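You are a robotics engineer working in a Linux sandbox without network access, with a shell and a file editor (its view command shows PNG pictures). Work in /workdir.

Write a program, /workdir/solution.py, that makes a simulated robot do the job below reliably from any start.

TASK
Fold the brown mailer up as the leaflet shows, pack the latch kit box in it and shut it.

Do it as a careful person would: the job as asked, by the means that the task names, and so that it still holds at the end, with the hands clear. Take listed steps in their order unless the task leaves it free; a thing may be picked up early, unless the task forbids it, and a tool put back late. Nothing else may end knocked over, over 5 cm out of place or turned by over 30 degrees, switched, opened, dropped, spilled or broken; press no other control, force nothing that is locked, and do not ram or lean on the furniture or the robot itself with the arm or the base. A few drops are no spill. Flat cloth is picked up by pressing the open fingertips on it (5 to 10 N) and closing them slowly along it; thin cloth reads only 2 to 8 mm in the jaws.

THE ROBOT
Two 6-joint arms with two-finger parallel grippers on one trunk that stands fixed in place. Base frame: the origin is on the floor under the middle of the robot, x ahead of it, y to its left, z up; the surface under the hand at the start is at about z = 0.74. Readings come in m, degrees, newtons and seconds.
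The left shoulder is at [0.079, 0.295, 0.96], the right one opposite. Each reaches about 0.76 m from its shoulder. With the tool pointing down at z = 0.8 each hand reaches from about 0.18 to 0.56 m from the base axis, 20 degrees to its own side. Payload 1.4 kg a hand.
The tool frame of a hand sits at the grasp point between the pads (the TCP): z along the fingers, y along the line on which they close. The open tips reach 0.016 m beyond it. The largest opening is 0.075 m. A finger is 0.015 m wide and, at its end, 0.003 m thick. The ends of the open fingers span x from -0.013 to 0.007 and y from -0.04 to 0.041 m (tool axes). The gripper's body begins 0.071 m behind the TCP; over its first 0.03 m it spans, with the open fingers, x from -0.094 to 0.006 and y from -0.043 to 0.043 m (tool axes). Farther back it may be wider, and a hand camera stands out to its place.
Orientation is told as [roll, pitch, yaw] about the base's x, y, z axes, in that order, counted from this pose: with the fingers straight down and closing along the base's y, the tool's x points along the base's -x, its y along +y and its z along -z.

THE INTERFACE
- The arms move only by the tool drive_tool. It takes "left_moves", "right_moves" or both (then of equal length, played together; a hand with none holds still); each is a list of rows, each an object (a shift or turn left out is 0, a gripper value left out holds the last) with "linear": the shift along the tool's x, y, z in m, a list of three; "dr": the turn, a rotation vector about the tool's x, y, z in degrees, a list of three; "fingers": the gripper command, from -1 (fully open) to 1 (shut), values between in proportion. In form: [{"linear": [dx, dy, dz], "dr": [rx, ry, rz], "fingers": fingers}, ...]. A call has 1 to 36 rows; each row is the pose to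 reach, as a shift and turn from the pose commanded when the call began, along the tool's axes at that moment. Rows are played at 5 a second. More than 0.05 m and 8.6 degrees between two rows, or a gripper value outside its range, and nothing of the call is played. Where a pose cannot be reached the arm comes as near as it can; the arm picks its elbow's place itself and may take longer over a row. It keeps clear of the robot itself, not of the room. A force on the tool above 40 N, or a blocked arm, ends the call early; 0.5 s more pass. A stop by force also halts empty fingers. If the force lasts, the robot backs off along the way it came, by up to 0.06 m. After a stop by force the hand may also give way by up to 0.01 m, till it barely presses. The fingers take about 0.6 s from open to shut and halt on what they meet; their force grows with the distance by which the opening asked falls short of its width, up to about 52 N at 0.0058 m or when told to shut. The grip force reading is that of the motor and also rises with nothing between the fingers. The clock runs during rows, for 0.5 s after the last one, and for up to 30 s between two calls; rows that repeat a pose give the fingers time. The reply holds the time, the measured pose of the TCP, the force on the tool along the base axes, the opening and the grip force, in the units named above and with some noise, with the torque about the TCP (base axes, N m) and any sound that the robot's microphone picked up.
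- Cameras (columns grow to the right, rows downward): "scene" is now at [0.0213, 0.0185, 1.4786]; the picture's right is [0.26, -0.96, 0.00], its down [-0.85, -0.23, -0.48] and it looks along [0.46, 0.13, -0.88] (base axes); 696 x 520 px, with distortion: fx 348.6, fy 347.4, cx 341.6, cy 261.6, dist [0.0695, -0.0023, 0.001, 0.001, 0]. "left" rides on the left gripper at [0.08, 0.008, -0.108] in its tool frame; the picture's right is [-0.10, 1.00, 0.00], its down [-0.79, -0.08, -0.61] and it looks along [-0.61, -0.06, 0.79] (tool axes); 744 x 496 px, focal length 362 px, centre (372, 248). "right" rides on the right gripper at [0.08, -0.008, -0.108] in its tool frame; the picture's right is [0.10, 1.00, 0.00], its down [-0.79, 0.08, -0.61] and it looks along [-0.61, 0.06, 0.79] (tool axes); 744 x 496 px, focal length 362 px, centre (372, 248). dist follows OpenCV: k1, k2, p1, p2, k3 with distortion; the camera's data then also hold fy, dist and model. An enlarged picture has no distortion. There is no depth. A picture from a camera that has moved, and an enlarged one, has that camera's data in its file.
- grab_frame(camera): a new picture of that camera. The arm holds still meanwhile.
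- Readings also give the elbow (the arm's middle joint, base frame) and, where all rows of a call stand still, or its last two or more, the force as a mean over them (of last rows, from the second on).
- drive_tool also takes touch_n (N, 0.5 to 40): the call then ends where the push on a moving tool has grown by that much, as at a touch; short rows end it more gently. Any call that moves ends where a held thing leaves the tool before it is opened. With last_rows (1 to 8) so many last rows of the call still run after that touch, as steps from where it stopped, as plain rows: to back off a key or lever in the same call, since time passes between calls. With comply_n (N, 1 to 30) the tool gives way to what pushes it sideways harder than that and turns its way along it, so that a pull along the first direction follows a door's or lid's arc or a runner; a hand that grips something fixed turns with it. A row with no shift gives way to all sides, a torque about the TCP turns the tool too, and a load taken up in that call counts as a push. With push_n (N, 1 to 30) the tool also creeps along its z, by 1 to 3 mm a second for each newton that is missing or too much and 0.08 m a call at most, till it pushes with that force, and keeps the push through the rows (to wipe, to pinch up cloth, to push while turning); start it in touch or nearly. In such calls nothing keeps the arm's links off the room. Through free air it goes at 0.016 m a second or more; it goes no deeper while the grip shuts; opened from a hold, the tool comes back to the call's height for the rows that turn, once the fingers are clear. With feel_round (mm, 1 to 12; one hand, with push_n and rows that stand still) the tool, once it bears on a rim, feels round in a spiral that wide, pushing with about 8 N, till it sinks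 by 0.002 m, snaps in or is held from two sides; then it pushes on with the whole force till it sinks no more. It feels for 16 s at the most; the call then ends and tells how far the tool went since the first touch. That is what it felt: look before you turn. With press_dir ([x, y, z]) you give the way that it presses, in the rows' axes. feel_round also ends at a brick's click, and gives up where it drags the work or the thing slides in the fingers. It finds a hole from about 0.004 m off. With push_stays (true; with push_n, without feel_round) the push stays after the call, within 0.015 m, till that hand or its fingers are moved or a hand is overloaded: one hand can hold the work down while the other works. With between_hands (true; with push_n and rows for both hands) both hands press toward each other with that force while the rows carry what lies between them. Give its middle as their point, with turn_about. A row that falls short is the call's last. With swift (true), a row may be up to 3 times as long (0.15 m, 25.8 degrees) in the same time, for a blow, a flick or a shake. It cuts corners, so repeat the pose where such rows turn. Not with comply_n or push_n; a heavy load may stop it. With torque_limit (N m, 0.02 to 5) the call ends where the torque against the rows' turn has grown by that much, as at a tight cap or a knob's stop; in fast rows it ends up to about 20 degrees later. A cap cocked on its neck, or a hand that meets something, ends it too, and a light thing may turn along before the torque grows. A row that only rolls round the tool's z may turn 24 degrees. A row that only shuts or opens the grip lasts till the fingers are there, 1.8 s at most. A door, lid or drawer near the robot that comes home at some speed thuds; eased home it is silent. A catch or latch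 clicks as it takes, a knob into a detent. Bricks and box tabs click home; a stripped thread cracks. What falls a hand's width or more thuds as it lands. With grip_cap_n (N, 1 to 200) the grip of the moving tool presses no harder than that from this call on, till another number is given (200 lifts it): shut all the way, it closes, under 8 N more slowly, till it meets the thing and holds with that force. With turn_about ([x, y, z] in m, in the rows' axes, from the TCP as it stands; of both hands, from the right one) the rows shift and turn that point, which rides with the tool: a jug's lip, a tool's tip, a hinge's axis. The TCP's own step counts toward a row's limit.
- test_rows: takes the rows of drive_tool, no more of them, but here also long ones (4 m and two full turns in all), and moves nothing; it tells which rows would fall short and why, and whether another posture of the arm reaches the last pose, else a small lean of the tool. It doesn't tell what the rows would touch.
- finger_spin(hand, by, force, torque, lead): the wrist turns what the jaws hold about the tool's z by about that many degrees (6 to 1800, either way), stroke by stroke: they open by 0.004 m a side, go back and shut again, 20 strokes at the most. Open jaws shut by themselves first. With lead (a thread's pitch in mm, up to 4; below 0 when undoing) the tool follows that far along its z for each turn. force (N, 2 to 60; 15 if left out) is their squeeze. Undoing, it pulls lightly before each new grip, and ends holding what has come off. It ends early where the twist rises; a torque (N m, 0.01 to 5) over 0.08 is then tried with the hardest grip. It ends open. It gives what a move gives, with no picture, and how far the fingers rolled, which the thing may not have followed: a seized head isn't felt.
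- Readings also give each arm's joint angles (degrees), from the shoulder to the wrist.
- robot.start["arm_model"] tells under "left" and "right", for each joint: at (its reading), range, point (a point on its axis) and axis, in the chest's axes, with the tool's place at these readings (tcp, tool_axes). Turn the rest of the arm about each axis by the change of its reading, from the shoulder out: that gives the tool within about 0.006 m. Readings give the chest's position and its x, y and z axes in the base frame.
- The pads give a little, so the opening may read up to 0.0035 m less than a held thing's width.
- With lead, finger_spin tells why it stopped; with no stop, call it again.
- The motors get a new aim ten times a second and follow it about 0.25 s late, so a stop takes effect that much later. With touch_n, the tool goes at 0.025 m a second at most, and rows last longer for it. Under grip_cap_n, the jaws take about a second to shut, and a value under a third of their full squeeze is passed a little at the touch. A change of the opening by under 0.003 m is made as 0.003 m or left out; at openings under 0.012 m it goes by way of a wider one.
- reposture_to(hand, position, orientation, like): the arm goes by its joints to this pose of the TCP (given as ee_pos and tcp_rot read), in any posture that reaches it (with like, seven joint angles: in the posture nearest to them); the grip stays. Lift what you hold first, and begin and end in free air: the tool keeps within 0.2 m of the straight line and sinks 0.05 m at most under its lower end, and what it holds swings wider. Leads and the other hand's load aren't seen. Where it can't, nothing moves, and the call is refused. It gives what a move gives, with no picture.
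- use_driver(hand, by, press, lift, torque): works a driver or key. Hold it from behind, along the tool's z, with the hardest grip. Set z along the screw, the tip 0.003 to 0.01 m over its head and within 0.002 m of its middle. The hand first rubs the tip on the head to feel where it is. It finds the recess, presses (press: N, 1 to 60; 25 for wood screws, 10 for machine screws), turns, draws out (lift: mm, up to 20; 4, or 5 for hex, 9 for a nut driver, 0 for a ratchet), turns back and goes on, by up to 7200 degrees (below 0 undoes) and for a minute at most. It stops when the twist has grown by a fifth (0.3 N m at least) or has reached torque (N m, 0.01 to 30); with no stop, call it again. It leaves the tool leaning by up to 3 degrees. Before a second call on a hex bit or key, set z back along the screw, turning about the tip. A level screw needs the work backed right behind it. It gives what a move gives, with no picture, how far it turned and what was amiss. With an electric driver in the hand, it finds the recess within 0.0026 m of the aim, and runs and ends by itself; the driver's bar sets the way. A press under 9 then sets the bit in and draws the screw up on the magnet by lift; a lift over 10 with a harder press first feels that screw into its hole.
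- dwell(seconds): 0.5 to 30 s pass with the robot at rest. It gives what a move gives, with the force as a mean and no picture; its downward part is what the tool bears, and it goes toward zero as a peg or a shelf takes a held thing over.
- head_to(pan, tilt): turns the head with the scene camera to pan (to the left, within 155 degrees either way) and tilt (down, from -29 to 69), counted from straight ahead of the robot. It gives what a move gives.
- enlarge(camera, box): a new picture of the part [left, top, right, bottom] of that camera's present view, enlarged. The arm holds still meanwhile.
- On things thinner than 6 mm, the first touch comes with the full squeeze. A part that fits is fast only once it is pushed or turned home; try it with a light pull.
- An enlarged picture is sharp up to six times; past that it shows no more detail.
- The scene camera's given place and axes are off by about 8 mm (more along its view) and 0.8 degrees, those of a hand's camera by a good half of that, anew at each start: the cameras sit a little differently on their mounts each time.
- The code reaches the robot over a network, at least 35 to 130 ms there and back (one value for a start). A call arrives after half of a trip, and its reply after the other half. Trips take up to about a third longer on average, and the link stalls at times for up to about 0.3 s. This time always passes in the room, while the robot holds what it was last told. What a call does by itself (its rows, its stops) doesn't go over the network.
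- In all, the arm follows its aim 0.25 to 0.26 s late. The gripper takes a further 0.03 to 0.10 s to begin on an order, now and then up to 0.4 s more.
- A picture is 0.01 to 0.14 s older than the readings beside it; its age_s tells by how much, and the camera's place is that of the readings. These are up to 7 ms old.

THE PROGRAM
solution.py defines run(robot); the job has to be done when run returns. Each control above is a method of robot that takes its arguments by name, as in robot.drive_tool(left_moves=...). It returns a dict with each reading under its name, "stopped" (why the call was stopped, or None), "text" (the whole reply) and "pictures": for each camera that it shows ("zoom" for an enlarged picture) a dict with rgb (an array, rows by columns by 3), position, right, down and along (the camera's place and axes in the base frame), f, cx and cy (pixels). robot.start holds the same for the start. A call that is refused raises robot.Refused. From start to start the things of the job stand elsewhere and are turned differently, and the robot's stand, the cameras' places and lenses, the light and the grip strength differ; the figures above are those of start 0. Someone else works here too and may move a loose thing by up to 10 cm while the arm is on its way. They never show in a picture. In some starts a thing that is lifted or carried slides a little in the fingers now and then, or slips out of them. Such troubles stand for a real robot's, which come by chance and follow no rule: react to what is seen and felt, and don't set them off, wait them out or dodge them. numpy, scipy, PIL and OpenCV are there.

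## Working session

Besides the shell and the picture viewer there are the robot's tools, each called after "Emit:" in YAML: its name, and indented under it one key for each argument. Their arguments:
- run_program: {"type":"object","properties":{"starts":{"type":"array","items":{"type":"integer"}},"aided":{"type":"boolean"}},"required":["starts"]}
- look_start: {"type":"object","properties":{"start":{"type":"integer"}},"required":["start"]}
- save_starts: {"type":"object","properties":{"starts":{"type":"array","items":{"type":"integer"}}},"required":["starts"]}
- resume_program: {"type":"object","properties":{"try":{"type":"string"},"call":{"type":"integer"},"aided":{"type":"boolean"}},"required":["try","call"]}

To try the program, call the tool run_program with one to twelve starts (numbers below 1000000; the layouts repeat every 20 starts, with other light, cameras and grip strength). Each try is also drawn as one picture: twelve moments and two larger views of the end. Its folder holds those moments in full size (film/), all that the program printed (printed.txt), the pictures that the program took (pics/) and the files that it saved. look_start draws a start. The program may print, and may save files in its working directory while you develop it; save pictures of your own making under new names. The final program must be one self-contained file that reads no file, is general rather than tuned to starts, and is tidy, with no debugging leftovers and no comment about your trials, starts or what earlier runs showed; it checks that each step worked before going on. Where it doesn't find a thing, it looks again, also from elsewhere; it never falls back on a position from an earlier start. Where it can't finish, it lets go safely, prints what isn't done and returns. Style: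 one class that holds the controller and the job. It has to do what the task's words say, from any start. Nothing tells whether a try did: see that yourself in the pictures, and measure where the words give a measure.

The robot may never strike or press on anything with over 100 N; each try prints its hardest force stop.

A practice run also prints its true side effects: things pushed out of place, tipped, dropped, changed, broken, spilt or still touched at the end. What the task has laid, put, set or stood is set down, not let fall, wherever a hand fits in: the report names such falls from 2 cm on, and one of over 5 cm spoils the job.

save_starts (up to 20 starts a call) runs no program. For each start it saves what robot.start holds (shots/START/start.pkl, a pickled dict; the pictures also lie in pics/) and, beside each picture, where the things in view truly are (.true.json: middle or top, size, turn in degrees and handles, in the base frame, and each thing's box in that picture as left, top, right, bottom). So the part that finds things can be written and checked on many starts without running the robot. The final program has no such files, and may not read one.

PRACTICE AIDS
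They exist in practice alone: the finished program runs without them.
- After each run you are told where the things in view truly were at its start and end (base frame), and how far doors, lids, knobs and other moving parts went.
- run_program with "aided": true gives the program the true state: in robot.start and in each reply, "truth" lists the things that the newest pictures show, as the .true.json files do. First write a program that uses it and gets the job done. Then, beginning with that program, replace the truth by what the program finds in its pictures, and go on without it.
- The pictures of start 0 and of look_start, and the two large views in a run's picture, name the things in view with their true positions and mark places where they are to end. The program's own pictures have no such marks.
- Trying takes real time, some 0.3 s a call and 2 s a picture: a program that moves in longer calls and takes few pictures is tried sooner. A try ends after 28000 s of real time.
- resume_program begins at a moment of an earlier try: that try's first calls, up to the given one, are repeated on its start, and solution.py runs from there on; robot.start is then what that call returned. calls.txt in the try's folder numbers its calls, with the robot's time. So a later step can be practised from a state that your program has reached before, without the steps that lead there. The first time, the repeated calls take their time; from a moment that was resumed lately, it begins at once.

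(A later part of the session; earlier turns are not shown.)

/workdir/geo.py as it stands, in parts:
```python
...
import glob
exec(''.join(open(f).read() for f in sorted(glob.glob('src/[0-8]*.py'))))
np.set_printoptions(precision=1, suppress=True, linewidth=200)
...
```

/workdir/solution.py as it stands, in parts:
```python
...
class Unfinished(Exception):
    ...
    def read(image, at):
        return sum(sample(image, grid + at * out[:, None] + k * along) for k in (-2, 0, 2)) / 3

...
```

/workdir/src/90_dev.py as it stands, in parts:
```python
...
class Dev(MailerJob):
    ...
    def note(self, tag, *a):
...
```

```bash
cd /workdir; cat src/50_shut.py src/60_job.py src/90_dev.py; cat exp/v1.py exp/all.py smoke.py dry.py
```

```text
    # ---- Packing and shutting ----

    def is_packed(self):
        picture = self.look(to_base(self.frame, [(-100, -70, 0), (100, 70, 70)]), 25)
        for low in 25, 12, 0:
            kit = fit_kit(picture, self.frame[:2], low)
            if kit is not None:
                return np.all(np.abs(to_frame(self.frame, kit_corners(kit)))[:, :2] < (92, 66))
        return False

    def pack(self):
        """Carry the kit box round the front of the open wing, and set it down inside. If it has
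        strayed, it is first put back at its waiting place. Tells whether it was inside already."""
        self.leave_lid()
        self.park(*HANDS)
        if self.is_packed():
            return True
        kit = self.find_kit()
        lean = self.take_kit(kit)
        if np.hypot(*(kit - KIT_PLACE)[:2]) > 0.04:
            self.set_kit_aside(lean)
            return False
        self.locate()
        axes = leaning(90, 11, 0) @ turn([*lean, 0])
        self.carry_kit(*(goal(place, axes) for place in KIT_ROUTE))
        self.move(20, right=[goal((7, 3, 14), axes)])
        self.grip("right", 58)
        self.note("down")
        self.move(right=[goal(place, axes, 58) for place in ((7, 0, 60), (7, -5, 95), (190, -20, 110))])
        return False

    def crease_tuck(self, hand):
        """Pinch the tuck flap and roll it forward."""
        def at(angle, press=0.0, opening=0.0):
            place, crease = on_panel("tuck", (52, 272, CARD / 2), back=89.5, tuck=angle), [52, 60, 179]
            bend = press / 4 * min(angle / 13, 1)
            force = np.array([0, bend, -press])
            return goal(place, turn([np.radians(angle), 0, 0]) @ leaning(180, 58, 0), opening, force,
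                        cross((crease - place) / 1000, force) + [0.16 * bend, 0, 0])

        self.park(OTHER[hand])
        self.steady(hand, LID_PLACE)
        self.move(50, **{hand: [by_lid(self.high)]})
        self.grip(hand, 16)
        self.holder = None
        self.move(**{hand: [at(0, 0, 16)]})
        self.grip(hand, 0)
        self.move(**{hand: [at(angle, 4) for angle in np.linspace(0, 86, 7)]})
        self.wait(CREASE_TIME)
        self.note("over")
        self.move(**{hand: [at(angle, (angle - 45) / 10) for angle in (75, 60, 45)]})
        self.grip(hand, 20)
        self.move(**{hand: [shifted(at(45, 0, 20), back=70)]})

    def tuck_in(self, hand):
        """With one finger behind the lid and one on its flap, steer the flap into the box. A lid
        that leans forward already is taken up as it stands."""
        lean = self.creases["lid"] if self.creases["lid"] > 14 else 0.0

        def at(slope):
            lid, far, roll, gap, *push = along(TUCK_COURSE, slope)
            if lean > lid:
                lid, far, gap, push = lean, min(far, 38), 0, (0, np.interp(slope - lean, (70, 110), (0, -3)))
            place = on_panel("tuck", (15, 236.5 + far, 0), back=90.5, lid=lid, tuck=slope - lid)
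            axes = turn([np.radians(roll), 0, 0]) @ leaning(180, 45, 0)
            face, origin = folded("lid", {"back": 90.5, "lid": lid})
            opening = (place - origin) @ face[:, 2] / (axes[:, 1] @ face[:, 2]) + gap
            return pad(place, axes, min(opening, 74), (0, *push), facing=-1), np.eye(3)

        first = lean + self.creases["tuck"] - 15 if lean else 25
        start = at(first)[0]
        if lean:
            self.reach(**{hand: shifted(start, (40, 0, 45))})
        self.move(**{hand: [shifted(start, (40, 0, 35)), start]})
        slopes = [slope for slope in (50, 72, 98, 112, 126, 144, 160, 175, 183) if slope > first + 5]
        self.sweep(hand, at, [first, *slopes], 1.0)

    def shut_lid(self, hand):
        """Tuck the flap in unless it is in, and press the lid home with the rear finger."""
        def at(lid, roll, opening, press):
            place = on_panel("lid", (15, 121.9 + 60, 0), back=90.5, lid=lid)
            return goal(*pad(place, turn([np.radians(roll), 0, 0]) @ leaning(180, 45, 0), opening)[:3],
                        (0, 0, -press), (-press * opening / 2000, 0, 0))

        if self.creases["lid"] < 65:
            self.tuck_in(hand)
            self.move(20, **{hand: [at(73, 12, 52, 7), at(78, 6, 64, 9)]})
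        else:
            self.reach(**{hand: shifted(at(55, 0, 74, 0), (40, 0, 70))})
            self.move(50, **{hand: [at(55, 0, 74, 0), at(72, 0, 74, 5)]})
        self.note("opened")
        self.move(20, **{hand: [at(84, 0, 74, 11), at(91, -4, 74, 14)]})
        self.wait(CREASE_TIME)
        self.note("pressed")
        self.move(30, **{hand: [at(90, -4, 74, 0), at(70, -4, 74, 0)]})
        self.move(**{hand: [shifted(at(70, -4, 74, 0), (40, 10, 70))]})
        self.park(hand)

    # ---- The job ----

    def achieve(self, step):
        """Repeat a step's action till its creases stay bent and its clicks were heard. An action
        that bends no crease tells by itself when it is done."""
        self.clicks = 0
        for _ in range(TRIES):
            self.note("step", step.name)
            try:
                done = step.action(*step.details)
                if step.shape:
                    self.locate(step.shape)
            except Setback as setback:
                self.note("setback", setback)
                done = False
                self.let_go()
                self.search(step.shape)
            if step.shape:
                done = (all(self.creases[name] > step.least for name in step.shape)
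                        and self.clicks >= step.clicks)
            if done:
                return
        raise Unfinished(f"{TRIES} attempts to {step.name} failed")

    def survey(self):
        """Find the blank and calibrate both arms on it. Tells whether it lay still meanwhile."""
        self.park(*HANDS)
        self.find_blank()
        for hand in HANDS:
            self.calibrate(hand)
        before = self.frame
        self.locate()
        after = self.frame
        self.note("still", after - before)
        # What both arms seem to be off by is the scene camera's doing.
        shift = np.mean([arm.error[6:8] for arm in self.arms.values()], 0)
        for values in self.scene_error[:2], *(arm.error[6:8] for arm in self.arms.values()):
            values -= shift
        self.frame = before - [*shift, 0]
        self.note("blank")
        return np.abs(after - before).max() < 0.01 and np.hypot(*(after - before)[:2]) < 0.003

    def set_up(self):
        """Square the blank up, and calibrate the arms anew at its place."""
        self.square_up()
        return self.survey()

    def steps(self):
        """The job, in the leaflet's order."""
        yield Step("calibrate the arms", self.survey)
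        yield Step("set the kit box aside", self.clear_kit)
        yield Step("square the blank up", self.set_up)
        yield Step("raise the front wall", self.raise_front, ("right", "left"), {"front": 85}, 76)
        yield Step("raise the back wall", self.raise_back, ("left", "right"), {"back": 82}, 68)
        for hand in "right", "left":
            for end in "back", "front":
                yield Step(f"fold the {hand} {end} ear in", self.fold_flap, (hand, end + "_ear"),
                           {f"{hand} {end}_ear": 85}, 72)
        for hand in "left", "right":
            yield Step(f"roll the {hand} side wall in", self.roll_side, (hand,),
                       {f"{hand} {panel}": 90 for panel in ("outer", "top", "inner")}, 65, clicks=2)
        yield Step("pack the kit box", self.pack)
        for hand in "right", "left":
            yield Step(f"fold the lid's {hand} wing", self.fold_flap, (hand, "wing"), {hand + " wing": 85}, 76)
        yield Step("fold the tuck flap", self.crease_tuck, ("right",), {"tuck": 47}, 33)
        yield Step("shut the lid", self.shut_lid, ("right",), {"lid": 90, "tuck": 90}, 80)

    def work(self):
        steps = list(self.steps())
        for number, step in enumerate(steps):
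            try:
                self.achieve(step)
            except (Unfinished, self.robot.Refused) as reason:
                self.let_go()
                print(f"Stopped: {reason}. Not done:", ", ".join(left.name for left in steps[number:]))
                return
        print("The mailer is folded, packed and shut.")


def run(robot):
    MailerJob(robot).work()

import pickle, os, time, glob, traceback
np.set_printoptions(precision=1, suppress=True, linewidth=200)
SHORT={'front wall':'F','back wall':'B','lid':'lid','tuck flap':'tuck','left front ear':'eLF','right front ear':'eRF','left back ear':'eLB','right back ear':'eRB','left outer wall':'oL','right outer wall':'oR','left wall top':'tL','right wall top':'tR','left inner wall':'iL','right inner wall':'iR','left lid wing':'wL','right lid wing':'wR'}
NAME={'F':'front','B':'back','lid':'lid','tuck':'tuck'}
for _s,_h in (('L','left'),('R','right')):
    NAME.update({f'e{_s}F':_h+' front_ear',f'e{_s}B':_h+' back_ear','o'+_s:_h+' outer','t'+_s:_h+' top','i'+_s:_h+' inner','w'+_s:_h+' wing'})
def log(*a):
    with open('log.txt', 'a') as f: print(*a, file=f)
class Halt(Exception): pass
class Counting:
    def __init__(s, robot, n=0): s.r, s.n, s.start, s.Refused, s.truth = robot, n, robot.start, robot.Refused, {}
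    def __getattr__(s, k):
        f = getattr(s.r, k)
        def g(**kw):
            s.n += 1
            t0 = time.time(); r = f(**kw); t1 = time.time()
            with open('times.txt', 'a') as o: print(s.n, k, '%.2f %.2f %.2f %.1f' % (t0 - s.__dict__.get('t1', t0), t1 - t0, r.get('clock', -1), t1 % 86400), len(kw.get('left_moves') or kw.get('right_moves') or []), file=o)
            s.t1 = t1
            for t in r.get('truth', []) or []: s.truth[t['name']] = t
            if r.get('stopped') or 'out of reach' in r.get('text', ''): log('   STOPPED call', s.n, str(r['stopped'])[:90], [l[:300] for l in r['text'].split('\n') if 'stop' in l and 'stopped in' not in l or 'reach' in l])
            if r.get('heard'): log('   call', s.n, 'heard', str(r['heard'])[:200])
            return r
        return g
class Dev(MailerJob):
    skip = 0; stop_at = 99; max_fail = 9
    def save(self, name):
        pickle.dump((self.robot.n, {k: v for k, v in self.__dict__.items() if k not in ('robot','shots','skip','stop_at','max_fail')}), open(f'cp_{name}.pkl', 'wb'))
    def load(self, path):
        self.robot.n, d = pickle.load(open('/workdir/runs/' + path, 'rb')); self.__dict__.update(d); self.skip = self.step; self.step = 0; self.fails = 0
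    def achieve(self, st):
        what = st.name
        self.step = self.__dict__.get('step', 0)
        if self.step >= self.stop_at: raise Halt
        if self.step >= self.skip:
            self.save(str(self.step)); log(f'=== {self.step} call {self.robot.n} t {self.reply["clock"]:.0f} real {time.time()-T0:.0f}: {what}'); self.first = True
            MailerJob.achieve(self, st)
        self.step += 1
    def note(self, tag, *a):
        if tag == 'step':
            if not self.first and (self.step not in (1, 11) or self.first is None):
                self.fails = self.__dict__.get('fails', 0) + 1; print('retry', self.step, a[0]); log('--- retry call', self.robot.n); self.save(f'{self.step}r{self.fails}')
                if self.fails > self.max_fail: raise Halt
            self.first = False if self.first else None
        elif tag == 'setback': print('setback', self.step, a[0]); log('SETBACK', a[0], [f.name for f in traceback.extract_tb(a[0].__traceback__)][1:]); self.ang('at setback'); self.snap('setback')
        elif tag == 'measure':
            view, (f, c) = a; t = self.angles(); tf = self.true_frame()
            wrong = ' '.join(f'{k}={c[NAME[k]]:.0f}/{v:.0f}' for k, v in t.items() if abs(c[NAME[k]] - v) > 4)
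            log(f'  measure {agreement(view, f, c):.2f} at {f*[1000,1000,57.3]}', '' if tf is None else f'err {(f-tf-self.__dict__.get("bias",0))*[1000,1000,57.3]}', wrong if t else ' '.join(f'{k}={c[v]:.0f}' for k, v in NAME.items() if abs(c[v] - self.creases[v]) > 3))
            self.keep(f'm{self.step}', view.picture, (f, c), view.clear)
        elif tag == 'blank':
            tf = self.true_frame(); self.bias = 0 if tf is None else self.frame - tf; log('blank', self.frame*[1000,1000,57.3], 'bias', self.bias*np.array([1000,1000,57.3]))
        elif tag == 'views': log('views', [v[1] and round(float(v[1].share), 2) for v in a[0]])
        elif tag in ('kit', 'hover'):
            k = self.robot.truth.get('latch kit box'); log(tag, a[0] if a[0] is None else a[0]*[1000,1000,57.3], k and (k['centre'], k['yaw'], k['tilt']), *[np.degrees(x) for x in a[1:]])
        elif tag == 'still': log(tag, a[0]*[1000,1000,57.3])
        elif tag == 'sweep': self.ang(f'{a[0]:.0f} {a[1].round().astype(int)}')
        elif a: log(tag, *a)
        else: self.ang(tag)
    def true_frame(self):
        if 'brown mailer' not in self.robot.truth: return None
        a = self.angles(); P = []; Q = []
        for n, t in self.robot.truth.items():
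            k = SHORT.get(n[13:])
            if k is None: continue
            s = 'L' if 'L' in k else 'R'; A = dict(front=a.get('F'), back=a.get('B'), lid=a.get('lid'), tuck=a.get('tuck'), front_ear=a.get(f'e{s}F'), back_ear=a.get(f'e{s}B'), outer=a.get('o' + s), top=a.get('t' + s), inner=a.get('i' + s), wing=a.get('w' + s))
            p, c = {'F': ('front', (0, -90.5)), 'B': ('back', (0, 90.5)), 'lid': ('lid', (0, 179)), 'tuck': ('tuck', (0, 265)), 'eF': ('front_ear', (116.5, -89)), 'eB': ('back_ear', (116.5, 89)), 'o': ('outer', (125, 0)), 't': ('top', (160.1, 0)), 'i': ('inner', (194.1, 0)), 'w': ('wing', (105.5, 177.5))}[k.replace('L', '').replace('R', '')]
            x = p
            while x and A[x] is not None: x = HINGES[x][0]
            if x or p in ('lid', 'tuck', 'wing'): continue
            P.append(on_panel(p, (*c, 1.4), **{k: v or 0 for k, v in A.items()}) * [-1 if s == 'L' else 1, 1, 1]); Q.append(t['centre'])
        P.append((0, 0, 1.4)); Q.append(self.robot.truth['brown mailer']['centre'])
        return least_squares(lambda x: (to_base(x, P) - Q)[:, :2].ravel() * 1000, self.frame).x
    def changed(self, h):
        L = self.__dict__.setdefault('_last', {}); p = np.r_[self.where(h), self.reply[h + '_ft_force'], self.gap(h) * 3]
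        if h in L and np.abs(L[h] - p).max() < 3: return False
        L[h] = p; return True
    def angles(self):
        return {SHORT.get(n[13:], n[13:]): t['now'] for n, t in self.robot.truth.items() if 'now' in t}
    def look(self, *a):
        self.robot.truth = {}
        return MailerJob.look(self, *a)
    def keep(self, tag, pic, fit=None, clear=None):
        with open('shots.pkl', 'ab') as f: pickle.dump((tag, {**pic, 'rgb': cv2.imencode('.png', pic['rgb'])[1]}, fit, None if clear is None else cv2.imencode('.png', clear)[1], self.angles(), self.true_frame()), f)
    def snap(self, tag, cam=None):
        self.keep(tag, self.robot.grab_frame(camera=cam)['pictures'][cam] if cam else self.look(to_base(self.frame, [(u, v, w) for u in (-230, 230) for v in (-125, 200) for w in (0, 120)]), 0))
    def ang(self, tag, full=False):
        old = self.__dict__.setdefault('_old', {})
        m = self.robot.truth.get('brown mailer'); a = self.angles(); f = m and self.true_frame() + self.__dict__.get('bias', 0)
        log(f'[{tag}]', ' '.join(f'{k}={a[k]:.{int(abs(a[k])<10)}f}' for k in sorted(a) if (abs(a[k]) > 1.5 if full else abs(a[k] - old.get(k, 0)) > 1.5) and not old.update({k: a[k]})), '|', m and '%.0f %.0f y%.1f' % (*to_frame(self.frame, [*f[:2], 0])[:2], np.degrees(f[2] - self.frame[2])) + (' UP%.0f t%.0f' % ((m['centre'][2] - .7415) * 1000, m['tilt']) if m['tilt'] > .9 else '') or '',
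              '|', *['%s:%.0f %.0f %.0f F(%.0f %.0f %.0f) o%.0f' % (h[0], *self.where(h), *(np.array(self.reply[h + "_ft_force"]) @ turn([0,0,self.frame[2]])*[SIDE[h],1,1]), self.gap(h)) for h in HANDS if self.where(h)[2] < 200 and self.changed(h)])
T0 = time.time()
def run(robot):
    if 'scene' in robot.start.get('pictures', {}) and 'arm_model' in robot.start: job = Dev(Counting(robot))
    else: job = Dev.__new__(Dev); job.robot = Counting(robot)
    try: experiment(job)
    except Halt: print('HALT at', job.step)
    except Unfinished as e: print('UNFINISHED', e); job.snap('unfinished')
    job.ang('end', True)
G=goal; O=leaning
ARMED = {}
_old_note = Dev.note
def _note(j, tag, *a):
    _old_note(j, tag, *a)
    if tag == 'sweep' and ARMED.get(j.step) == a[0]:
        del ARMED[j.step]; raise Setback('FORCED')
Dev.note = _note
def experiment(j):
    m = re.search(r'start(\d+)', os.getcwd()); k = int(m[1]) if m else 0
    log('cwd', os.getcwd())
    if k % 3 == 1: ARMED[10 - k % 2] = 245
    if k % 3 == 2: ARMED[15] = 183 if k % 2 else 160
    j.work()
def experiment(j):
    j.work()
import pickle, runpy, os, tempfile
class First(BaseException): pass
class R:
    start = pickle.load(open('/workdir/shots/0/start.pkl', 'rb'))
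    class Refused(Exception): pass
    def __getattr__(s, k):
        def f(**kw): raise First(k)
        return f
d = tempfile.mkdtemp() + '/x_start13'; os.mkdir(d); os.chdir(d)
try: runpy.run_path('/workdir/solution.py')['run'](R())
except First as e: print('reached first call', e)
"""dry run of the whole flow on a perfect robot: python errors, reach, clearance"""
from geo import *
import traceback,collections
class Dry(MailerJob):
    def __init__(s,k):
        class R: start=pickle.load(open(f'shots/{k}/start.pkl','rb')); Refused=KeyError
        MailerJob.__init__(s,R); T={t['name']:t for t in (lambda t:t if isinstance(t,list) else t['things'])(json.load(open(f'shots/{k}/pics/000_scene.true.json')))}
        m,b=T['brown mailer'],T['latch kit box']; s.frame=np.array([*m['centre'][:2],(np.radians(m['yaw']))%np.pi-np.pi]); s.kit=np.array([*b['centre'][:2],np.radians(b['yaw'])])
        s.held=False; s.trace=[]; s.miss=collections.defaultdict(float); s.rows=0; s.info=''
    def who(s): return '/'.join(f.name for f in traceback.extract_stack() if f.name in Dry.NAMES)
    NAMES=set(vars(MailerJob))-{'move','play','posture','swing','work','achieve'}
    def note(s,tag,*a):
        if tag=='setback': print('SETBACK',a[0],[f.name for f in traceback.extract_tb(a[0].__traceback__)]); raise Unfinished
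        if tag=='hover': s.info+=f' lean {np.degrees(a[1])}'
    def posture(s,hand,tip,tool,near):
        q,m=solve_joints(s.arms[hand],tip,tool,near)
        if m>.002: w=s.who()+' '+hand; s.miss[w]=max(s.miss[w],round(m*1000))
        return q
    def joints(s,h): return s.arms[h].aim
    def gap(s,h): return max(s.arms[h].opening*1000,50 if s.held and h=='right' else 2)
    def play(s,plans,**o):
        c=split_rows(s.arms,{h:a.sent for h,a in s.arms.items()},{h:s.lead(h,p) for h,p in plans.items()}); n=max(map(len,c.values())); s.rows+=n
        s.trace.append((s.who(),s.frame.copy(),dict(s.creases),plans,{h:(a.aim,a.opening) for h,a in s.arms.items()}))
        if o.get('grip_cap_n')==30: s.held=True
        elif s.held and s.arms['right'].opening>.052: s.held=False; s.kit=KIT_PLACE.copy() if 'aside' in s.who() else s.frame.copy()
    def wait(s,t): pass
    def look(s,*a): return None
    def find_kit(s): return s.kit
    def find_blank(s): pass
    def calibrate(s,h):
        P=s.view_postures(h); s.info+=f' {len(P)}'
        for q in P: s.swing(**{h:(q,75)})
        s.park(h)
    def locate(s,shape=None):
        s.creases.update(shape or {})
        if 'prise_front' in s.who() and shape: s.creases['front']=25
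    def is_packed(s): return np.allclose(s.kit,s.frame)
    def steady(s,h,p):
        s.frame=p.copy(); MailerJob.steady(s,h,p)
    def latch(s,h): s.clicks=2; MailerJob.latch(s,h)
    def measure(s,*a): s.frame=BLANK_PLACE.copy(); return True
fit_kit=None
import geo; geo.fit_kit=lambda *a:None
def dry(k,upto=99):
    j=Dry(k); n=[0]; old=j.achieve
    def ach(*a,**kw):
        if n[0]>=upto: raise KeyboardInterrupt
        n[0]+=1; old(*a,**kw)
    j.achieve=ach
    try: j.work()
    except KeyboardInterrupt: pass
    return j
if __name__=='__main__':
    j=dry(0); print(j.rows,len(j.trace),j.info,dict(j.miss))
    for k in range(1,20): j=dry(k,3); print(k,Dry(k).frame*[1,1,57.3]*[100,100,1],Dry(k).kit*[100,100,57.3],j.info,dict(j.miss))
```

```bash
cd /workdir; python3 - <<'E'
import re
p='src/60_job.py'; s=open(p).read()
s=s.replace('''                self.note("setback", setback)
''','''                self.note("setback", setback)
                print(f"An attempt to {step.name} was cut short: {setback}")
''')
open(p,'w').write(s)
p='src/90_dev.py'; s=open(p).read()
s=s.replace("print('setback', self.step, a[0]); ","")
open(p,'w').write(s)
E
cat > final.py <<'E'
"""build the final solution.py"""
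import glob, re, ast
text = ''.join(open(f).read().rstrip('\n') + '\n' + ('\n\n' if f < 'src/20' else '\n') for f in sorted(glob.glob('src/[0-8]*.py')))
text = ''.join(l for l in text.splitlines(True) if 'self.note(' not in l)
text = re.sub(r'\n{4,}', '\n\n\n', text)
text = re.sub(r'\n{3,}(    )', r'\n\n\1', text).rstrip('\n') + '\n'
ast.parse(text)
open('solution.py', 'w').write(text)
names = re.findall(r'^\s*def (\w+)|^([A-Z_]+) =', text, re.M)
print('unused', [a or b for a, b in names if len(re.findall(r'\b%s\b' % (a or b), text)) < 2], 'lines', text.count('\n'), 'long', [(i + 1, len(l)) for i, l in enumerate(text.split('\n')) if len(l) > 100])
E
python3 final.py; python3 -m pyflakes solution.py 2>&1 | head; python3 -m pycodestyle --max-line-length=110 solution.py 2>&1 | head; OMP_NUM_THREADS=1 python3 smoke.py; grep -n -B3 -A3 '^class MailerJob\|^def kit_corners\|^def own_side\|^def tipped\|# ---- ' solution.py | head -120
```

```text
unused ['__init__', 'run'] lines 1664 long [(217, 101), (383, 102), (408, 101), (409, 101), (521, 107), (545, 111), (571, 106), (643, 103), (644, 105), (758, 104), (759, 101), (848, 106), (922, 103), (927, 101), (932, 102), (997, 103), (1020, 104), (1133, 106), (1194, 102), (1202, 101), (1214, 106), (1318, 101), (1343, 106), (1347, 106), (1405, 107), (1409, 102), (1520, 104), (1526, 103), (1529, 101), (1553, 109), (1565, 101), (1572, 103), (1647, 111), (1658, 103)]
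python3.13: No module named pyflakes
python3.13: No module named pycodestyle
reached first call drive_tool
452-    return error, np.array([np.linalg.norm((a @ error - b)[:3]) for a, b, _ in equations])
453-
454-
455:def kit_corners(frame, low=0.0):
456-    return to_base(frame, [(u * KIT[0] / 2, v * KIT[1] / 2, w)
457-                           for u in (-1, 1) for v in (-1, 1) for w in (low, KIT[2])])
458-
--
480-    return best[1]
481-
482-
483:def own_side(creases, hand):
484-    """The creases' angles under the names that they have on a hand's side."""
485-    return {name.removeprefix(hand + " "): angle for name, angle in creases.items()}
486-
--
708-    return [matches[k][1] for k in sorted(peaks, key=lambda k: -marks[k])[:3]]
709-
710-
711:def tipped(target, tip):
712-    """A goal that goes along when the mailer is tipped over its edge on the hand's side."""
713-    place, axes, opening, force = target
714-    rotation, pivot = turn([0, np.radians(tip), 0]), np.array([93.0, 0, 0])
--
769-    return pad(place, leaning(*lean), opening - snug, push * face[:, 2], facing=-1), face
770-
771-
772:class MailerJob:
773-    """The controller of the two arms, and the job."""
774-
775-    def __init__(self, robot):
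--
784-        self.high = False
785-        self.clicks = 0
786-
787:    # ---- Moving ----
788-
789-    def joints(self, hand):
790-        rough = np.radians(self.reply[hand + "_joint angles"])[JOINTS]
--
965-                like=self.reply[hand + "_joint angles"])
966-            arm.command = tcp, tool
967-
968:    # ---- Looking ----
969-
970-    def look(self, points, margin=12):
971-        """An enlarged, corrected picture of the scene round some points of the base frame."""
--
1090-            raise Setback(f"the views of the {hand} camera do not agree")
1091-        arm.error = error
1092-
1093:    # ---- The kit box ----
1094-
1095-    def find_kit(self):
1096-        """The kit box's frame, from a wide picture and a close one."""
--
1166-            return False
1167-        return True
1168-
1169:    # ---- Placing the mailer ----
1170-
1171-    def is_at(self, target, slack=1.0):
1172-        return np.all(np.abs(self.frame - target) < slack * np.array([0.007, 0.015, 0.045]))
--
1206-            self.drag(BLANK_PLACE)
1207-        raise Setback("the mailer did not slide to its place")
1208-
1209:    # ---- Holding ----
1210-
1211-    def pin(self, hand, u, v, force, opening):
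1212-        """Pin the card to the table with two fingertips, so that it cannot turn either."""
--
1276-            aim += 0.7 * (place - self.frame)
1277-        self.move(**{hand: [by_lid(self.high, press=8)]})
1278-
1279:    # ---- Folding ----
1280-
1281-    def sweep(self, hand, path, angles, limit=2.0):
1282-        """Push a panel round its crease. `path` gives the hand's goal and the panel's axes at
--
1490-                break
1491-        self.move(**{hand: [shifted(at(16, 22), back=100), goal((190, -30, 110), axes, 22)]})
1492-
1493:    # ---- Packing and shutting ----
1494-
1495-    def is_packed(self):
1496-        picture = self.look(to_base(self.frame, [(-100, -70, 0), (100, 70, 70)]), 25)
--
1584-        self.move(**{hand: [shifted(at(70, -4, 74, 0), (40, 10, 70))]})
1585-        self.park(hand)
1586-
1587:    # ---- The job ----
1588-
1589-    def achieve(self, step):
1590-        """Repeat a step's action till its creases stay bent and its clicks were heard. An action
```

Emit:
run_program:
  starts: [24,25,26,27,28,29,30,31,32,33,34,35]

```text
start 24: the program ran to its end; ended at 931 s after 466 calls; force stops 0; side effects: none; picture: runs/090_start24/film.png
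truly, at the start (base frame, m): brown mailer middle [0.409, 0.23, 0.741], turned -115.0 degrees; latch kit box middle [0.471, -0.062, 0.754], turned -18.0 degrees; brown mailer inside top [0.412, 0.228, 0.743], turned -115.0 degrees; brown mailer front wall middle [0.327, 0.267, 0.741], turned to 0.0 degrees (shut 90.0, open 0.0); brown mailer left front ear middle [0.377, 0.372, 0.741], turned to -0.0 degrees (shut 90.0, open 0.0); brown mailer left outer wall middle [0.461, 0.343, 0.741], turned to -0.0 degrees (shut 90.0, open 0.0); brown mailer left wall top middle [0.476, 0.375, 0.741], turned to 0.0 degrees (shut 90.0, open 0.0); brown mailer right front ear middle [0.279, 0.162, 0.741], turned to -0.0 degrees (shut 90.0, open 0.0); brown mailer left inner wall middle [0.49, 0.406, 0.741], turned to 0.0 degrees (shut 90.0, open 0.0); brown mailer right outer wall middle [0.356, 0.116, 0.741], turned to -0.0 degrees (shut 90.0, open 0.0); brown mailer back wall middle [0.491, 0.191, 0.741], turned to -0.0 degrees (shut 90.0, open 0.0); brown mailer left back ear middle [0.538, 0.298, 0.741], turned to 0.0 degrees (shut 90.0, open 0.0); brown mailer right wall top middle [0.341, 0.085, 0.741], turned to 0.0 degrees (shut 90.0, open 0.0); brown mailer right back ear middle [0.441, 0.087, 0.741], turned to 0.0 degrees (shut 90.0, open 0.0); brown mailer right inner wall middle [0.327, 0.053, 0.741], turned to 0.0 degrees (shut 90.0, open 0.0); brown mailer lid middle [0.571, 0.154, 0.741], turned to -0.0 degrees (shut 90.0, open 0.0)
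truly, at the end (base frame, m): brown mailer middle [0.399, 0.0, 0.741], turned -91.0 degrees; brown mailer inside top [0.403, 0.0, 0.743], turned -91.0 degrees; brown mailer right wall top middle [0.397, -0.09, 0.805], turned to 89.4 degrees (shut 90.0, open 0.0); brown mailer right front ear middle [0.364, -0.09, 0.772], turned to 89.5 degrees (shut 90.0, open 0.0); brown mailer left wall top middle [0.4, 0.09, 0.805], turned to 88.8 degrees (shut 90.0, open 0.0); brown mailer left front ear middle [0.367, 0.091, 0.772], turned to 89.5 degrees (shut 90.0, open 0.0); brown mailer right outer wall middle [0.397, -0.094, 0.773], turned to 89.6 degrees (shut 90.0, open 0.0); ice chest middle [0.517, -0.73, 0.828], turned -90.0 degrees; brown mailer right inner wall middle [0.397, -0.086, 0.774], turned to 89.9 degrees (shut 90.0, open 0.0); brown mailer left outer wall middle [0.4, 0.094, 0.773], turned to 89.6 degrees (shut 90.0, open 0.0); brown mailer right lid wing middle [0.398, -0.082, 0.779], turned to 90.4 degrees (shut 90.0, open 0.0); brown mailer left inner wall middle [0.4, 0.086, 0.774], turned to 90.5 degrees (shut 90.0, open 0.0); brown mailer left lid wing middle [0.4, 0.082, 0.779], turned to 89.0 degrees (shut 90.0, open 0.0); brown mailer right back ear middle [0.429, -0.091, 0.771], turned to 89.5 degrees (shut 90.0, open 0.0)
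truly, parts that move: brown mailer front wall turns from 90 (shut) to 0 (open) degrees: 0 at the start, 0 to 144.2 on the way, 89.3 at the end; brown mailer left front ear turns from 90 (shut) to 0 (open) degrees: -0 at the start, -21.2 to 145.9 on the way, 89.5 at the end; brown mailer left outer wall turns from 90 (shut) to 0 (open) degrees: -0 at the start, -0.4 to 90.5 on the way, 89.6 at the end; brown mailer left wall top turns from 90 (shut) to 0 (open) degrees: 0 at the start, 0 to 94.2 on the way, 88.8 at the end; brown mailer right front ear turns from 90 (shut) to 0 (open) degrees: -0 at the start, -21.2 to 144.7 on the way, 89.5 at the end; brown mailer left inner wall turns from 90 (shut) to 0 (open) degrees: 0 at the start, -0.1 to 110.5 on the way, 90.5 at the end; brown mailer right outer wall turns from 90 (shut) to 0 (open) degrees: -0 at the start, -0.1 to 90.4 on the way, 89.6 at the end; brown mailer back wall turns from 90 (shut) to 0 (open) degrees: -0 at the start, -0.1 to 108.5 on the way, 91.1 at the end
The mailer is folded, packed and shut.

start 25: the program ran to its end; ended at 976 s after 501 calls; force stops 1, the hardest at 40 N; side effects: none; picture: runs/090_start25/film.png
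truly, at the start (base frame, m): brown mailer middle [0.37, 0.253, 0.741], turned -64.0 degrees; latch kit box middle [0.516, -0.066, 0.754], turned -153.0 degrees; brown mailer inside top [0.374, 0.255, 0.743], turned -64.0 degrees; brown mailer left wall top middle [0.299, 0.396, 0.741], turned to 0.0 degrees (shut 90.0, open 0.0); brown mailer left outer wall middle [0.315, 0.365, 0.741], turned to -0.0 degrees (shut 90.0, open 0.0); brown mailer left inner wall middle [0.284, 0.427, 0.741], turned to 0.0 degrees (shut 90.0, open 0.0); brown mailer left back ear middle [0.398, 0.397, 0.741], turned to 0.0 degrees (shut 90.0, open 0.0); brown mailer left front ear middle [0.239, 0.317, 0.741], turned to -0.0 degrees (shut 90.0, open 0.0); brown mailer back wall middle [0.451, 0.293, 0.741], turned to -0.0 degrees (shut 90.0, open 0.0); brown mailer left lid wing middle [0.485, 0.427, 0.741], turned to 0.0 degrees (shut 90.0, open 0.0); brown mailer front wall middle [0.29, 0.213, 0.741], turned to 0.0 degrees (shut 90.0, open 0.0); brown mailer lid middle [0.531, 0.333, 0.741], turned to -0.0 degrees (shut 90.0, open 0.0); brown mailer right back ear middle [0.502, 0.189, 0.741], turned to 0.0 degrees (shut 90.0, open 0.0); brown mailer right outer wall middle [0.426, 0.141, 0.741], turned to -0.0 degrees (shut 90.0, open 0.0); brown mailer tuck flap middle [0.607, 0.371, 0.741], turned to -0.0 degrees (shut 90.0, open 0.0); brown mailer right front ear middle [0.342, 0.109, 0.741], turned to -0.0 degrees (shut 90.0, open 0.0)
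truly, at the end (base frame, m): brown mailer middle [0.395, 0.002, 0.741], turned -90.0 degrees; brown mailer inside top [0.399, 0.002, 0.743], turned -90.0 degrees; brown mailer left wall top middle [0.395, 0.092, 0.805], turned to 88.2 degrees (shut 90.0, open 0.0); brown mailer right wall top middle [0.395, -0.088, 0.805], turned to 89.6 degrees (shut 90.0, open 0.0); brown mailer left front ear middle [0.362, 0.092, 0.772], turned to 89.5 degrees (shut 90.0, open 0.0); brown mailer right front ear middle [0.362, -0.088, 0.772], turned to 89.5 degrees (shut 90.0, open 0.0); ice chest middle [0.517, -0.73, 0.828], turned -90.0 degrees; brown mailer left outer wall middle [0.395, 0.096, 0.773], turned to 89.6 degrees (shut 90.0, open 0.0); brown mailer right outer wall middle [0.395, -0.091, 0.773], turned to 89.6 degrees (shut 90.0, open 0.0); brown mailer left inner wall middle [0.395, 0.089, 0.774], turned to 91.1 degrees (shut 90.0, open 0.0); brown mailer left lid wing middle [0.395, 0.085, 0.779], turned to 89.1 degrees (shut 90.0, open 0.0); brown mailer right inner wall middle [0.395, -0.084, 0.774], turned to 89.7 degrees (shut 90.0, open 0.0); brown mailer right lid wing middle [0.396, -0.08, 0.779], turned to 89.0 degrees (shut 90.0, open 0.0); brown mailer left back ear middle [0.427, 0.092, 0.771], turned to 89.5 degrees (shut 90.0, open 0.0); brown mailer right back ear middle [0.427, -0.088, 0.771], turned to 89.5 degrees (shut 90.0, open 0.0)
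truly, parts that move: brown mailer left wall top turns from 90 (shut) to 0 (open) degrees: 0 at the start, 0 to 95.9 on the way, 88.2 at the end; brown mailer left outer wall turns from 90 (shut) to 0 (open) degrees: -0 at the start, -0.4 to 90.6 on the way, 89.6 at the end; brown mailer left inner wall turns from 90 (shut) to 0 (open) degrees: 0 at the start, -0.2 to 110.7 on the way, 91.1 at the end; brown mailer left back ear turns from 90 (shut) to 0 (open) degrees: 0 at the start, -4.7 to 144.9 on the way, 89.5 at the end; brown mailer left front ear turns from 90 (shut) to 0 (open) degrees: -0 at the start, -14.8 to 145.8 on the way, 89.5 at the end; brown mailer back wall turns from 90 (shut) to 0 (open) degrees: -0 at the start, -0.3 to 120.2 on the way, 91.2 at the end; brown mailer left lid wing turns from 90 (shut) to 0 (open) degrees: 0 at the start, 0 to 145.6 on the way, 89.1 at the end; brown mailer front wall turns from 90 (shut) to 0 (open) degrees: 0 at the start, 0 to 142 on the way, 89.2 at the end
An attempt to roll the left side wall in was cut short: stopped in row 6 (left hand): the force on the tool passed its limit at 40 N (the readings are from after the stop); the commanded pose is now the measured one
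The mailer is folded, packed and shut.

start 26: the program ran to its end; ended at 967 s after 494 calls; force stops 1, the hardest at 40 N; side effects: none; picture: runs/090_start26/film.png
truly, at the start (base frame, m): brown mailer middle [0.331, 0.208, 0.741], turned -55.0 degrees; latch kit box middle [0.469, -0.056, 0.754], turned -29.0 degrees; brown mailer inside top [0.334, 0.21, 0.743], turned -55.0 degrees; brown mailer left back ear middle [0.338, 0.354, 0.741], turned to 0.0 degrees (shut 90.0, open 0.0); brown mailer left outer wall middle [0.259, 0.31, 0.741], turned to -0.0 degrees (shut 90.0, open 0.0); brown mailer left wall top middle [0.239, 0.339, 0.741], turned to 0.0 degrees (shut 90.0, open 0.0); brown mailer back wall middle [0.405, 0.26, 0.741], turned to -0.0 degrees (shut 90.0, open 0.0); brown mailer left inner wall middle [0.22, 0.367, 0.741], turned to 0.0 degrees (shut 90.0, open 0.0); brown mailer left lid wing middle [0.418, 0.397, 0.741], turned to 0.0 degrees (shut 90.0, open 0.0); brown mailer left front ear middle [0.191, 0.252, 0.741], turned to -0.0 degrees (shut 90.0, open 0.0); brown mailer lid middle [0.478, 0.311, 0.741], turned to -0.0 degrees (shut 90.0, open 0.0); brown mailer front wall middle [0.257, 0.156, 0.741], turned to 0.0 degrees (shut 90.0, open 0.0); brown mailer right back ear middle [0.47, 0.164, 0.741], turned to 0.0 degrees (shut 90.0, open 0.0); brown mailer right outer wall middle [0.402, 0.105, 0.741], turned to -0.0 degrees (shut 90.0, open 0.0); brown mailer tuck flap middle [0.548, 0.359, 0.741], turned to -0.0 degrees (shut 90.0, open 0.0); brown mailer right lid wing middle [0.539, 0.225, 0.741], turned to 0.0 degrees (shut 90.0, open 0.0)
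truly, at the end (base frame, m): brown mailer middle [0.408, 0.003, 0.741], turned -92.0 degrees; brown mailer inside top [0.412, 0.003, 0.743], turned -92.0 degrees; ice chest middle [0.467, -0.73, 0.828], turned -90.0 degrees; brown mailer right wall top middle [0.405, -0.087, 0.805], turned to 89.1 degrees (shut 90.0, open 0.0); brown mailer right front ear middle [0.372, -0.086, 0.772], turned to 89.5 degrees (shut 90.0, open 0.0); brown mailer left wall top middle [0.412, 0.093, 0.805], turned to 89.8 degrees (shut 90.0, open 0.0); brown mailer left front ear middle [0.379, 0.094, 0.772], turned to 89.5 degrees (shut 90.0, open 0.0); brown mailer right outer wall middle [0.405, -0.09, 0.773], turned to 89.6 degrees (shut 90.0, open 0.0); brown mailer right inner wall middle [0.405, -0.083, 0.774], turned to 90.3 degrees (shut 90.0, open 0.0); brown mailer right lid wing middle [0.406, -0.078, 0.779], turned to 91.1 degrees (shut 90.0, open 0.0); brown mailer left outer wall middle [0.412, 0.097, 0.773], turned to 89.6 degrees (shut 90.0, open 0.0); brown mailer left inner wall middle [0.412, 0.089, 0.774], turned to 89.5 degrees (shut 90.0, open 0.0); brown mailer left lid wing middle [0.412, 0.085, 0.779], turned to 89.0 degrees (shut 90.0, open 0.0); brown mailer right back ear middle [0.437, -0.088, 0.771], turned to 89.5 degrees (shut 90.0, open 0.0)
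truly, parts that move: brown mailer left back ear turns from 90 (shut) to 0 (open) degrees: 0 at the start, -6.2 to 139.6 on the way, 89.5 at the end; brown mailer left outer wall turns from 90 (shut) to 0 (open) degrees: -0 at the start, -0.5 to 90.6 on the way, 89.6 at the end; brown mailer left wall top turns from 90 (shut) to 0 (open) degrees: 0 at the start, 0 to 92.1 on the way, 89.8 at the end; brown mailer back wall turns from 90 (shut) to 0 (open) degrees: -0 at the start, -0.1 to 109.4 on the way, 91 at the end; brown mailer left inner wall turns from 90 (shut) to 0 (open) degrees: 0 at the start, -0.1 to 99.4 on the way, 89.5 at the end; brown mailer left lid wing turns from 90 (shut) to 0 (open) degrees: 0 at the start, 0 to 138 on the way, 89 at the end; brown mailer left front ear turns from 90 (shut) to 0 (open) degrees: -0 at the start, -16.9 to 147.3 on the way, 89.5 at the end; brown mailer lid turns from 90 (shut) to 0 (open) degrees: -0 at the start, -2.7 to 91.3 on the way, 91.3 at the end
An attempt to raise the front wall was cut short: stopped in row 6 (right hand): the force on the tool passed its limit at 40 N (the readings are from after the stop); the commanded pose is now the measured one
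The mailer is folded, packed and shut.

start 27: the program ran to its end; ended at 979 s after 476 calls; force stops 1, the hardest at 40 N; side effects: none; picture: runs/090_start27/film.png
truly, at the start (base frame, m): brown mailer middle [0.33, 0.276, 0.741], turned -106.0 degrees; latch kit box middle [0.466, -0.005, 0.754], turned -45.0 degrees; brown mailer inside top [0.334, 0.275, 0.743], turned -106.0 degrees; brown mailer left outer wall middle [0.364, 0.396, 0.741], turned to -0.0 degrees (shut 90.0, open 0.0); brown mailer left front ear middle [0.276, 0.412, 0.741], turned to -0.0 degrees (shut 90.0, open 0.0); brown mailer left wall top middle [0.373, 0.43, 0.741], turned to 0.0 degrees (shut 90.0, open 0.0); brown mailer left inner wall middle [0.383, 0.463, 0.741], turned to 0.0 degrees (shut 90.0, open 0.0); brown mailer front wall middle [0.243, 0.301, 0.741], turned to 0.0 degrees (shut 90.0, open 0.0); brown mailer left back ear middle [0.447, 0.364, 0.741], turned to 0.0 degrees (shut 90.0, open 0.0); brown mailer back wall middle [0.417, 0.251, 0.741], turned to -0.0 degrees (shut 90.0, open 0.0); brown mailer left lid wing middle [0.532, 0.329, 0.741], turned to 0.0 degrees (shut 90.0, open 0.0); brown mailer right front ear middle [0.212, 0.189, 0.741], turned to -0.0 degrees (shut 90.0, open 0.0); brown mailer right outer wall middle [0.296, 0.156, 0.741], turned to -0.0 degrees (shut 90.0, open 0.0); brown mailer lid middle [0.503, 0.227, 0.741], turned to -0.0 degrees (shut 90.0, open 0.0); brown mailer right back ear middle [0.384, 0.14, 0.741], turned to 0.0 degrees (shut 90.0, open 0.0); brown mailer right wall top middle [0.286, 0.122, 0.741], turned to 0.0 degrees (shut 90.0, open 0.0)
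truly, at the end (base frame, m): brown mailer middle [0.397, -0.002, 0.741], turned -90.0 degrees; brown mailer inside top [0.401, -0.002, 0.743], turned -90.0 degrees; ice chest middle [0.467, -0.68, 0.828], turned -90.0 degrees; brown mailer right wall top middle [0.396, -0.092, 0.805], turned to 89.8 degrees (shut 90.0, open 0.0); brown mailer right front ear middle [0.363, -0.092, 0.772], turned to 89.5 degrees (shut 90.0, open 0.0); brown mailer left wall top middle [0.397, 0.088, 0.805], turned to 89.5 degrees (shut 90.0, open 0.0); brown mailer right outer wall middle [0.396, -0.096, 0.773], turned to 89.6 degrees (shut 90.0, open 0.0); brown mailer left front ear middle [0.364, 0.088, 0.772], turned to 89.5 degrees (shut 90.0, open 0.0); brown mailer right inner wall middle [0.396, -0.088, 0.774], turned to 89.6 degrees (shut 90.0, open 0.0); brown mailer right lid wing middle [0.397, -0.084, 0.779], turned to 89.1 degrees (shut 90.0, open 0.0); brown mailer left outer wall middle [0.397, 0.091, 0.773], turned to 89.6 degrees (shut 90.0, open 0.0); brown mailer left inner wall middle [0.397, 0.084, 0.774], turned to 89.9 degrees (shut 90.0, open 0.0); brown mailer left lid wing middle [0.398, 0.08, 0.779], turned to 89.0 degrees (shut 90.0, open 0.0); brown mailer right back ear middle [0.428, -0.092, 0.771], turned to 89.5 degrees (shut 90.0, open 0.0)
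truly, parts that move: brown mailer left outer wall turns from 90 (shut) to 0 (open) degrees: -0 at the start, -0.5 to 90.5 on the way, 89.6 at the end; brown mailer left front ear turns from 90 (shut) to 0 (open) degrees: -0 at the start, -20 to 151.3 on the way, 89.5 at the end; brown mailer left wall top turns from 90 (shut) to 0 (open) degrees: 0 at the start, 0 to 90.9 on the way, 89.5 at the end; brown mailer left inner wall turns from 90 (shut) to 0 (open) degrees: 0 at the start, -0.1 to 106.7 on the way, 89.9 at the end; brown mailer front wall turns from 90 (shut) to 0 (open) degrees: 0 at the start, 0 to 143.6 on the way, 89.2 at the end; brown mailer left back ear turns from 90 (shut) to 0 (open) degrees: 0 at the start, -6.6 to 141.1 on the way, 89.5 at the end; brown mailer back wall turns from 90 (shut) to 0 (open) degrees: -0 at the start, -0 to 110.1 on the way, 91.2 at the end; brown mailer left lid wing turns from 90 (shut) to 0 (open) degrees: 0 at the start, 0 to 140.6 on the way, 89 at the end
An attempt to raise the front wall was cut short: stopped in row 8 (right hand): the force on the tool passed its limit at 40 N (the readings are from after the stop); the commanded pose is now the measured one
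The mailer is folded, packed and shut.

start 28: the program ran to its end; ended at 953 s after 464 calls; force stops 0; side effects: none; picture: runs/090_start28/film.png
truly, at the start (base frame, m): brown mailer middle [0.363, 0.203, 0.741], turned -103.0 degrees; latch kit box middle [0.403, -0.169, 0.754], turned -32.0 degrees; brown mailer inside top [0.367, 0.202, 0.743], turned -103.0 degrees; brown mailer front wall middle [0.275, 0.222, 0.741], turned to 0.0 degrees (shut 90.0, open 0.0); brown mailer right inner wall middle [0.32, 0.013, 0.741], turned to 0.0 degrees (shut 90.0, open 0.0); brown mailer right wall top middle [0.328, 0.047, 0.741], turned to 0.0 degrees (shut 90.0, open 0.0); brown mailer left front ear middle [0.302, 0.335, 0.741], turned to -0.0 degrees (shut 90.0, open 0.0); brown mailer left outer wall middle [0.391, 0.324, 0.741], turned to -0.0 degrees (shut 90.0, open 0.0); brown mailer back wall middle [0.452, 0.183, 0.741], turned to -0.0 degrees (shut 90.0, open 0.0); brown mailer right outer wall middle [0.336, 0.081, 0.741], turned to -0.0 degrees (shut 90.0, open 0.0); brown mailer right front ear middle [0.251, 0.109, 0.741], turned to -0.0 degrees (shut 90.0, open 0.0); brown mailer left wall top middle [0.398, 0.358, 0.741], turned to 0.0 degrees (shut 90.0, open 0.0); brown mailer left back ear middle [0.476, 0.296, 0.741], turned to 0.0 degrees (shut 90.0, open 0.0); brown mailer left inner wall middle [0.406, 0.392, 0.741], turned to 0.0 degrees (shut 90.0, open 0.0); brown mailer right back ear middle [0.425, 0.07, 0.741], turned to 0.0 degrees (shut 90.0, open 0.0); brown mailer lid middle [0.538, 0.163, 0.741], turned to -0.0 degrees (shut 90.0, open 0.0)
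truly, at the end (base frame, m): brown mailer middle [0.437, -0.002, 0.741], turned -91.0 degrees; brown mailer inside top [0.441, -0.003, 0.743], turned -91.0 degrees; ice chest middle [0.467, -0.78, 0.828], turned -90.0 degrees; brown mailer left wall top middle [0.438, 0.088, 0.805], turned to 90.4 degrees (shut 90.0, open 0.0); brown mailer left front ear middle [0.405, 0.088, 0.772], turned to 89.5 degrees (shut 90.0, open 0.0); brown mailer right wall top middle [0.435, -0.093, 0.805], turned to 89.8 degrees (shut 90.0, open 0.0); brown mailer right front ear middle [0.402, -0.092, 0.772], turned to 89.5 degrees (shut 90.0, open 0.0); brown mailer left outer wall middle [0.438, 0.091, 0.773], turned to 89.6 degrees (shut 90.0, open 0.0); brown mailer right outer wall middle [0.435, -0.096, 0.773], turned to 89.6 degrees (shut 90.0, open 0.0); brown mailer left inner wall middle [0.438, 0.084, 0.773], turned to 89.0 degrees (shut 90.0, open 0.0); brown mailer left lid wing middle [0.439, 0.08, 0.779], turned to 89.0 degrees (shut 90.0, open 0.0); brown mailer right inner wall middle [0.435, -0.089, 0.774], turned to 89.5 degrees (shut 90.0, open 0.0); brown mailer right lid wing middle [0.436, -0.085, 0.779], turned to 89.1 degrees (shut 90.0, open 0.0)
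truly, parts that move: brown mailer front wall turns from 90 (shut) to 0 (open) degrees: 0 at the start, 0 to 142.2 on the way, 89.4 at the end; brown mailer right inner wall turns from 90 (shut) to 0 (open) degrees: 0 at the start, 0 to 104.3 on the way, 89.5 at the end; brown mailer right wall top turns from 90 (shut) to 0 (open) degrees: 0 at the start, -0.9 to 98.9 on the way, 89.8 at the end; brown mailer left front ear turns from 90 (shut) to 0 (open) degrees: -0 at the start, -16 to 142.1 on the way, 89.5 at the end; brown mailer left outer wall turns from 90 (shut) to 0 (open) degrees: -0 at the start, -0.5 to 90.8 on the way, 89.6 at the end; brown mailer back wall turns from 90 (shut) to 0 (open) degrees: -0 at the start, -0.3 to 121 on the way, 90.8 at the end; brown mailer right outer wall turns from 90 (shut) to 0 (open) degrees: -0 at the start, -0 to 90.4 on the way, 89.6 at the end; brown mailer right front ear turns from 90 (shut) to 0 (open) degrees: -0 at the start, -16 to 140.7 on the way, 89.5 at the end
The mailer is folded, packed and shut.

start 29: the program ran to its end; ended at 999 s after 502 calls; force stops 0; side effects: none; picture: runs/090_start29/film.png
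truly, at the start (base frame, m): brown mailer middle [0.449, 0.2, 0.741], turned -90.0 degrees; latch kit box middle [0.556, -0.176, 0.754], turned -65.0 degrees; brown mailer inside top [0.453, 0.2, 0.743], turned -90.0 degrees; brown mailer front wall middle [0.359, 0.2, 0.741], turned to 0.0 degrees (shut 90.0, open 0.0); brown mailer left front ear middle [0.361, 0.317, 0.741], turned to -0.0 degrees (shut 90.0, open 0.0); brown mailer left outer wall middle [0.45, 0.325, 0.741], turned to -0.0 degrees (shut 90.0, open 0.0); brown mailer left wall top middle [0.45, 0.36, 0.741], turned to 0.0 degrees (shut 90.0, open 0.0); brown mailer right front ear middle [0.36, 0.084, 0.741], turned to -0.0 degrees (shut 90.0, open 0.0); brown mailer left inner wall middle [0.451, 0.394, 0.741], turned to 0.0 degrees (shut 90.0, open 0.0); brown mailer back wall middle [0.54, 0.199, 0.741], turned to -0.0 degrees (shut 90.0, open 0.0); brown mailer left back ear middle [0.539, 0.316, 0.741], turned to 0.0 degrees (shut 90.0, open 0.0); brown mailer right outer wall middle [0.449, 0.075, 0.741], turned to -0.0 degrees (shut 90.0, open 0.0); brown mailer right wall top middle [0.448, 0.04, 0.741], turned to 0.0 degrees (shut 90.0, open 0.0); brown mailer right back ear middle [0.538, 0.083, 0.741], turned to 0.0 degrees (shut 90.0, open 0.0); brown mailer right inner wall middle [0.448, 0.006, 0.741], turned to 0.0 degrees (shut 90.0, open 0.0); brown mailer left lid wing middle [0.63, 0.304, 0.741], turned to 0.0 degrees (shut 90.0, open 0.0)
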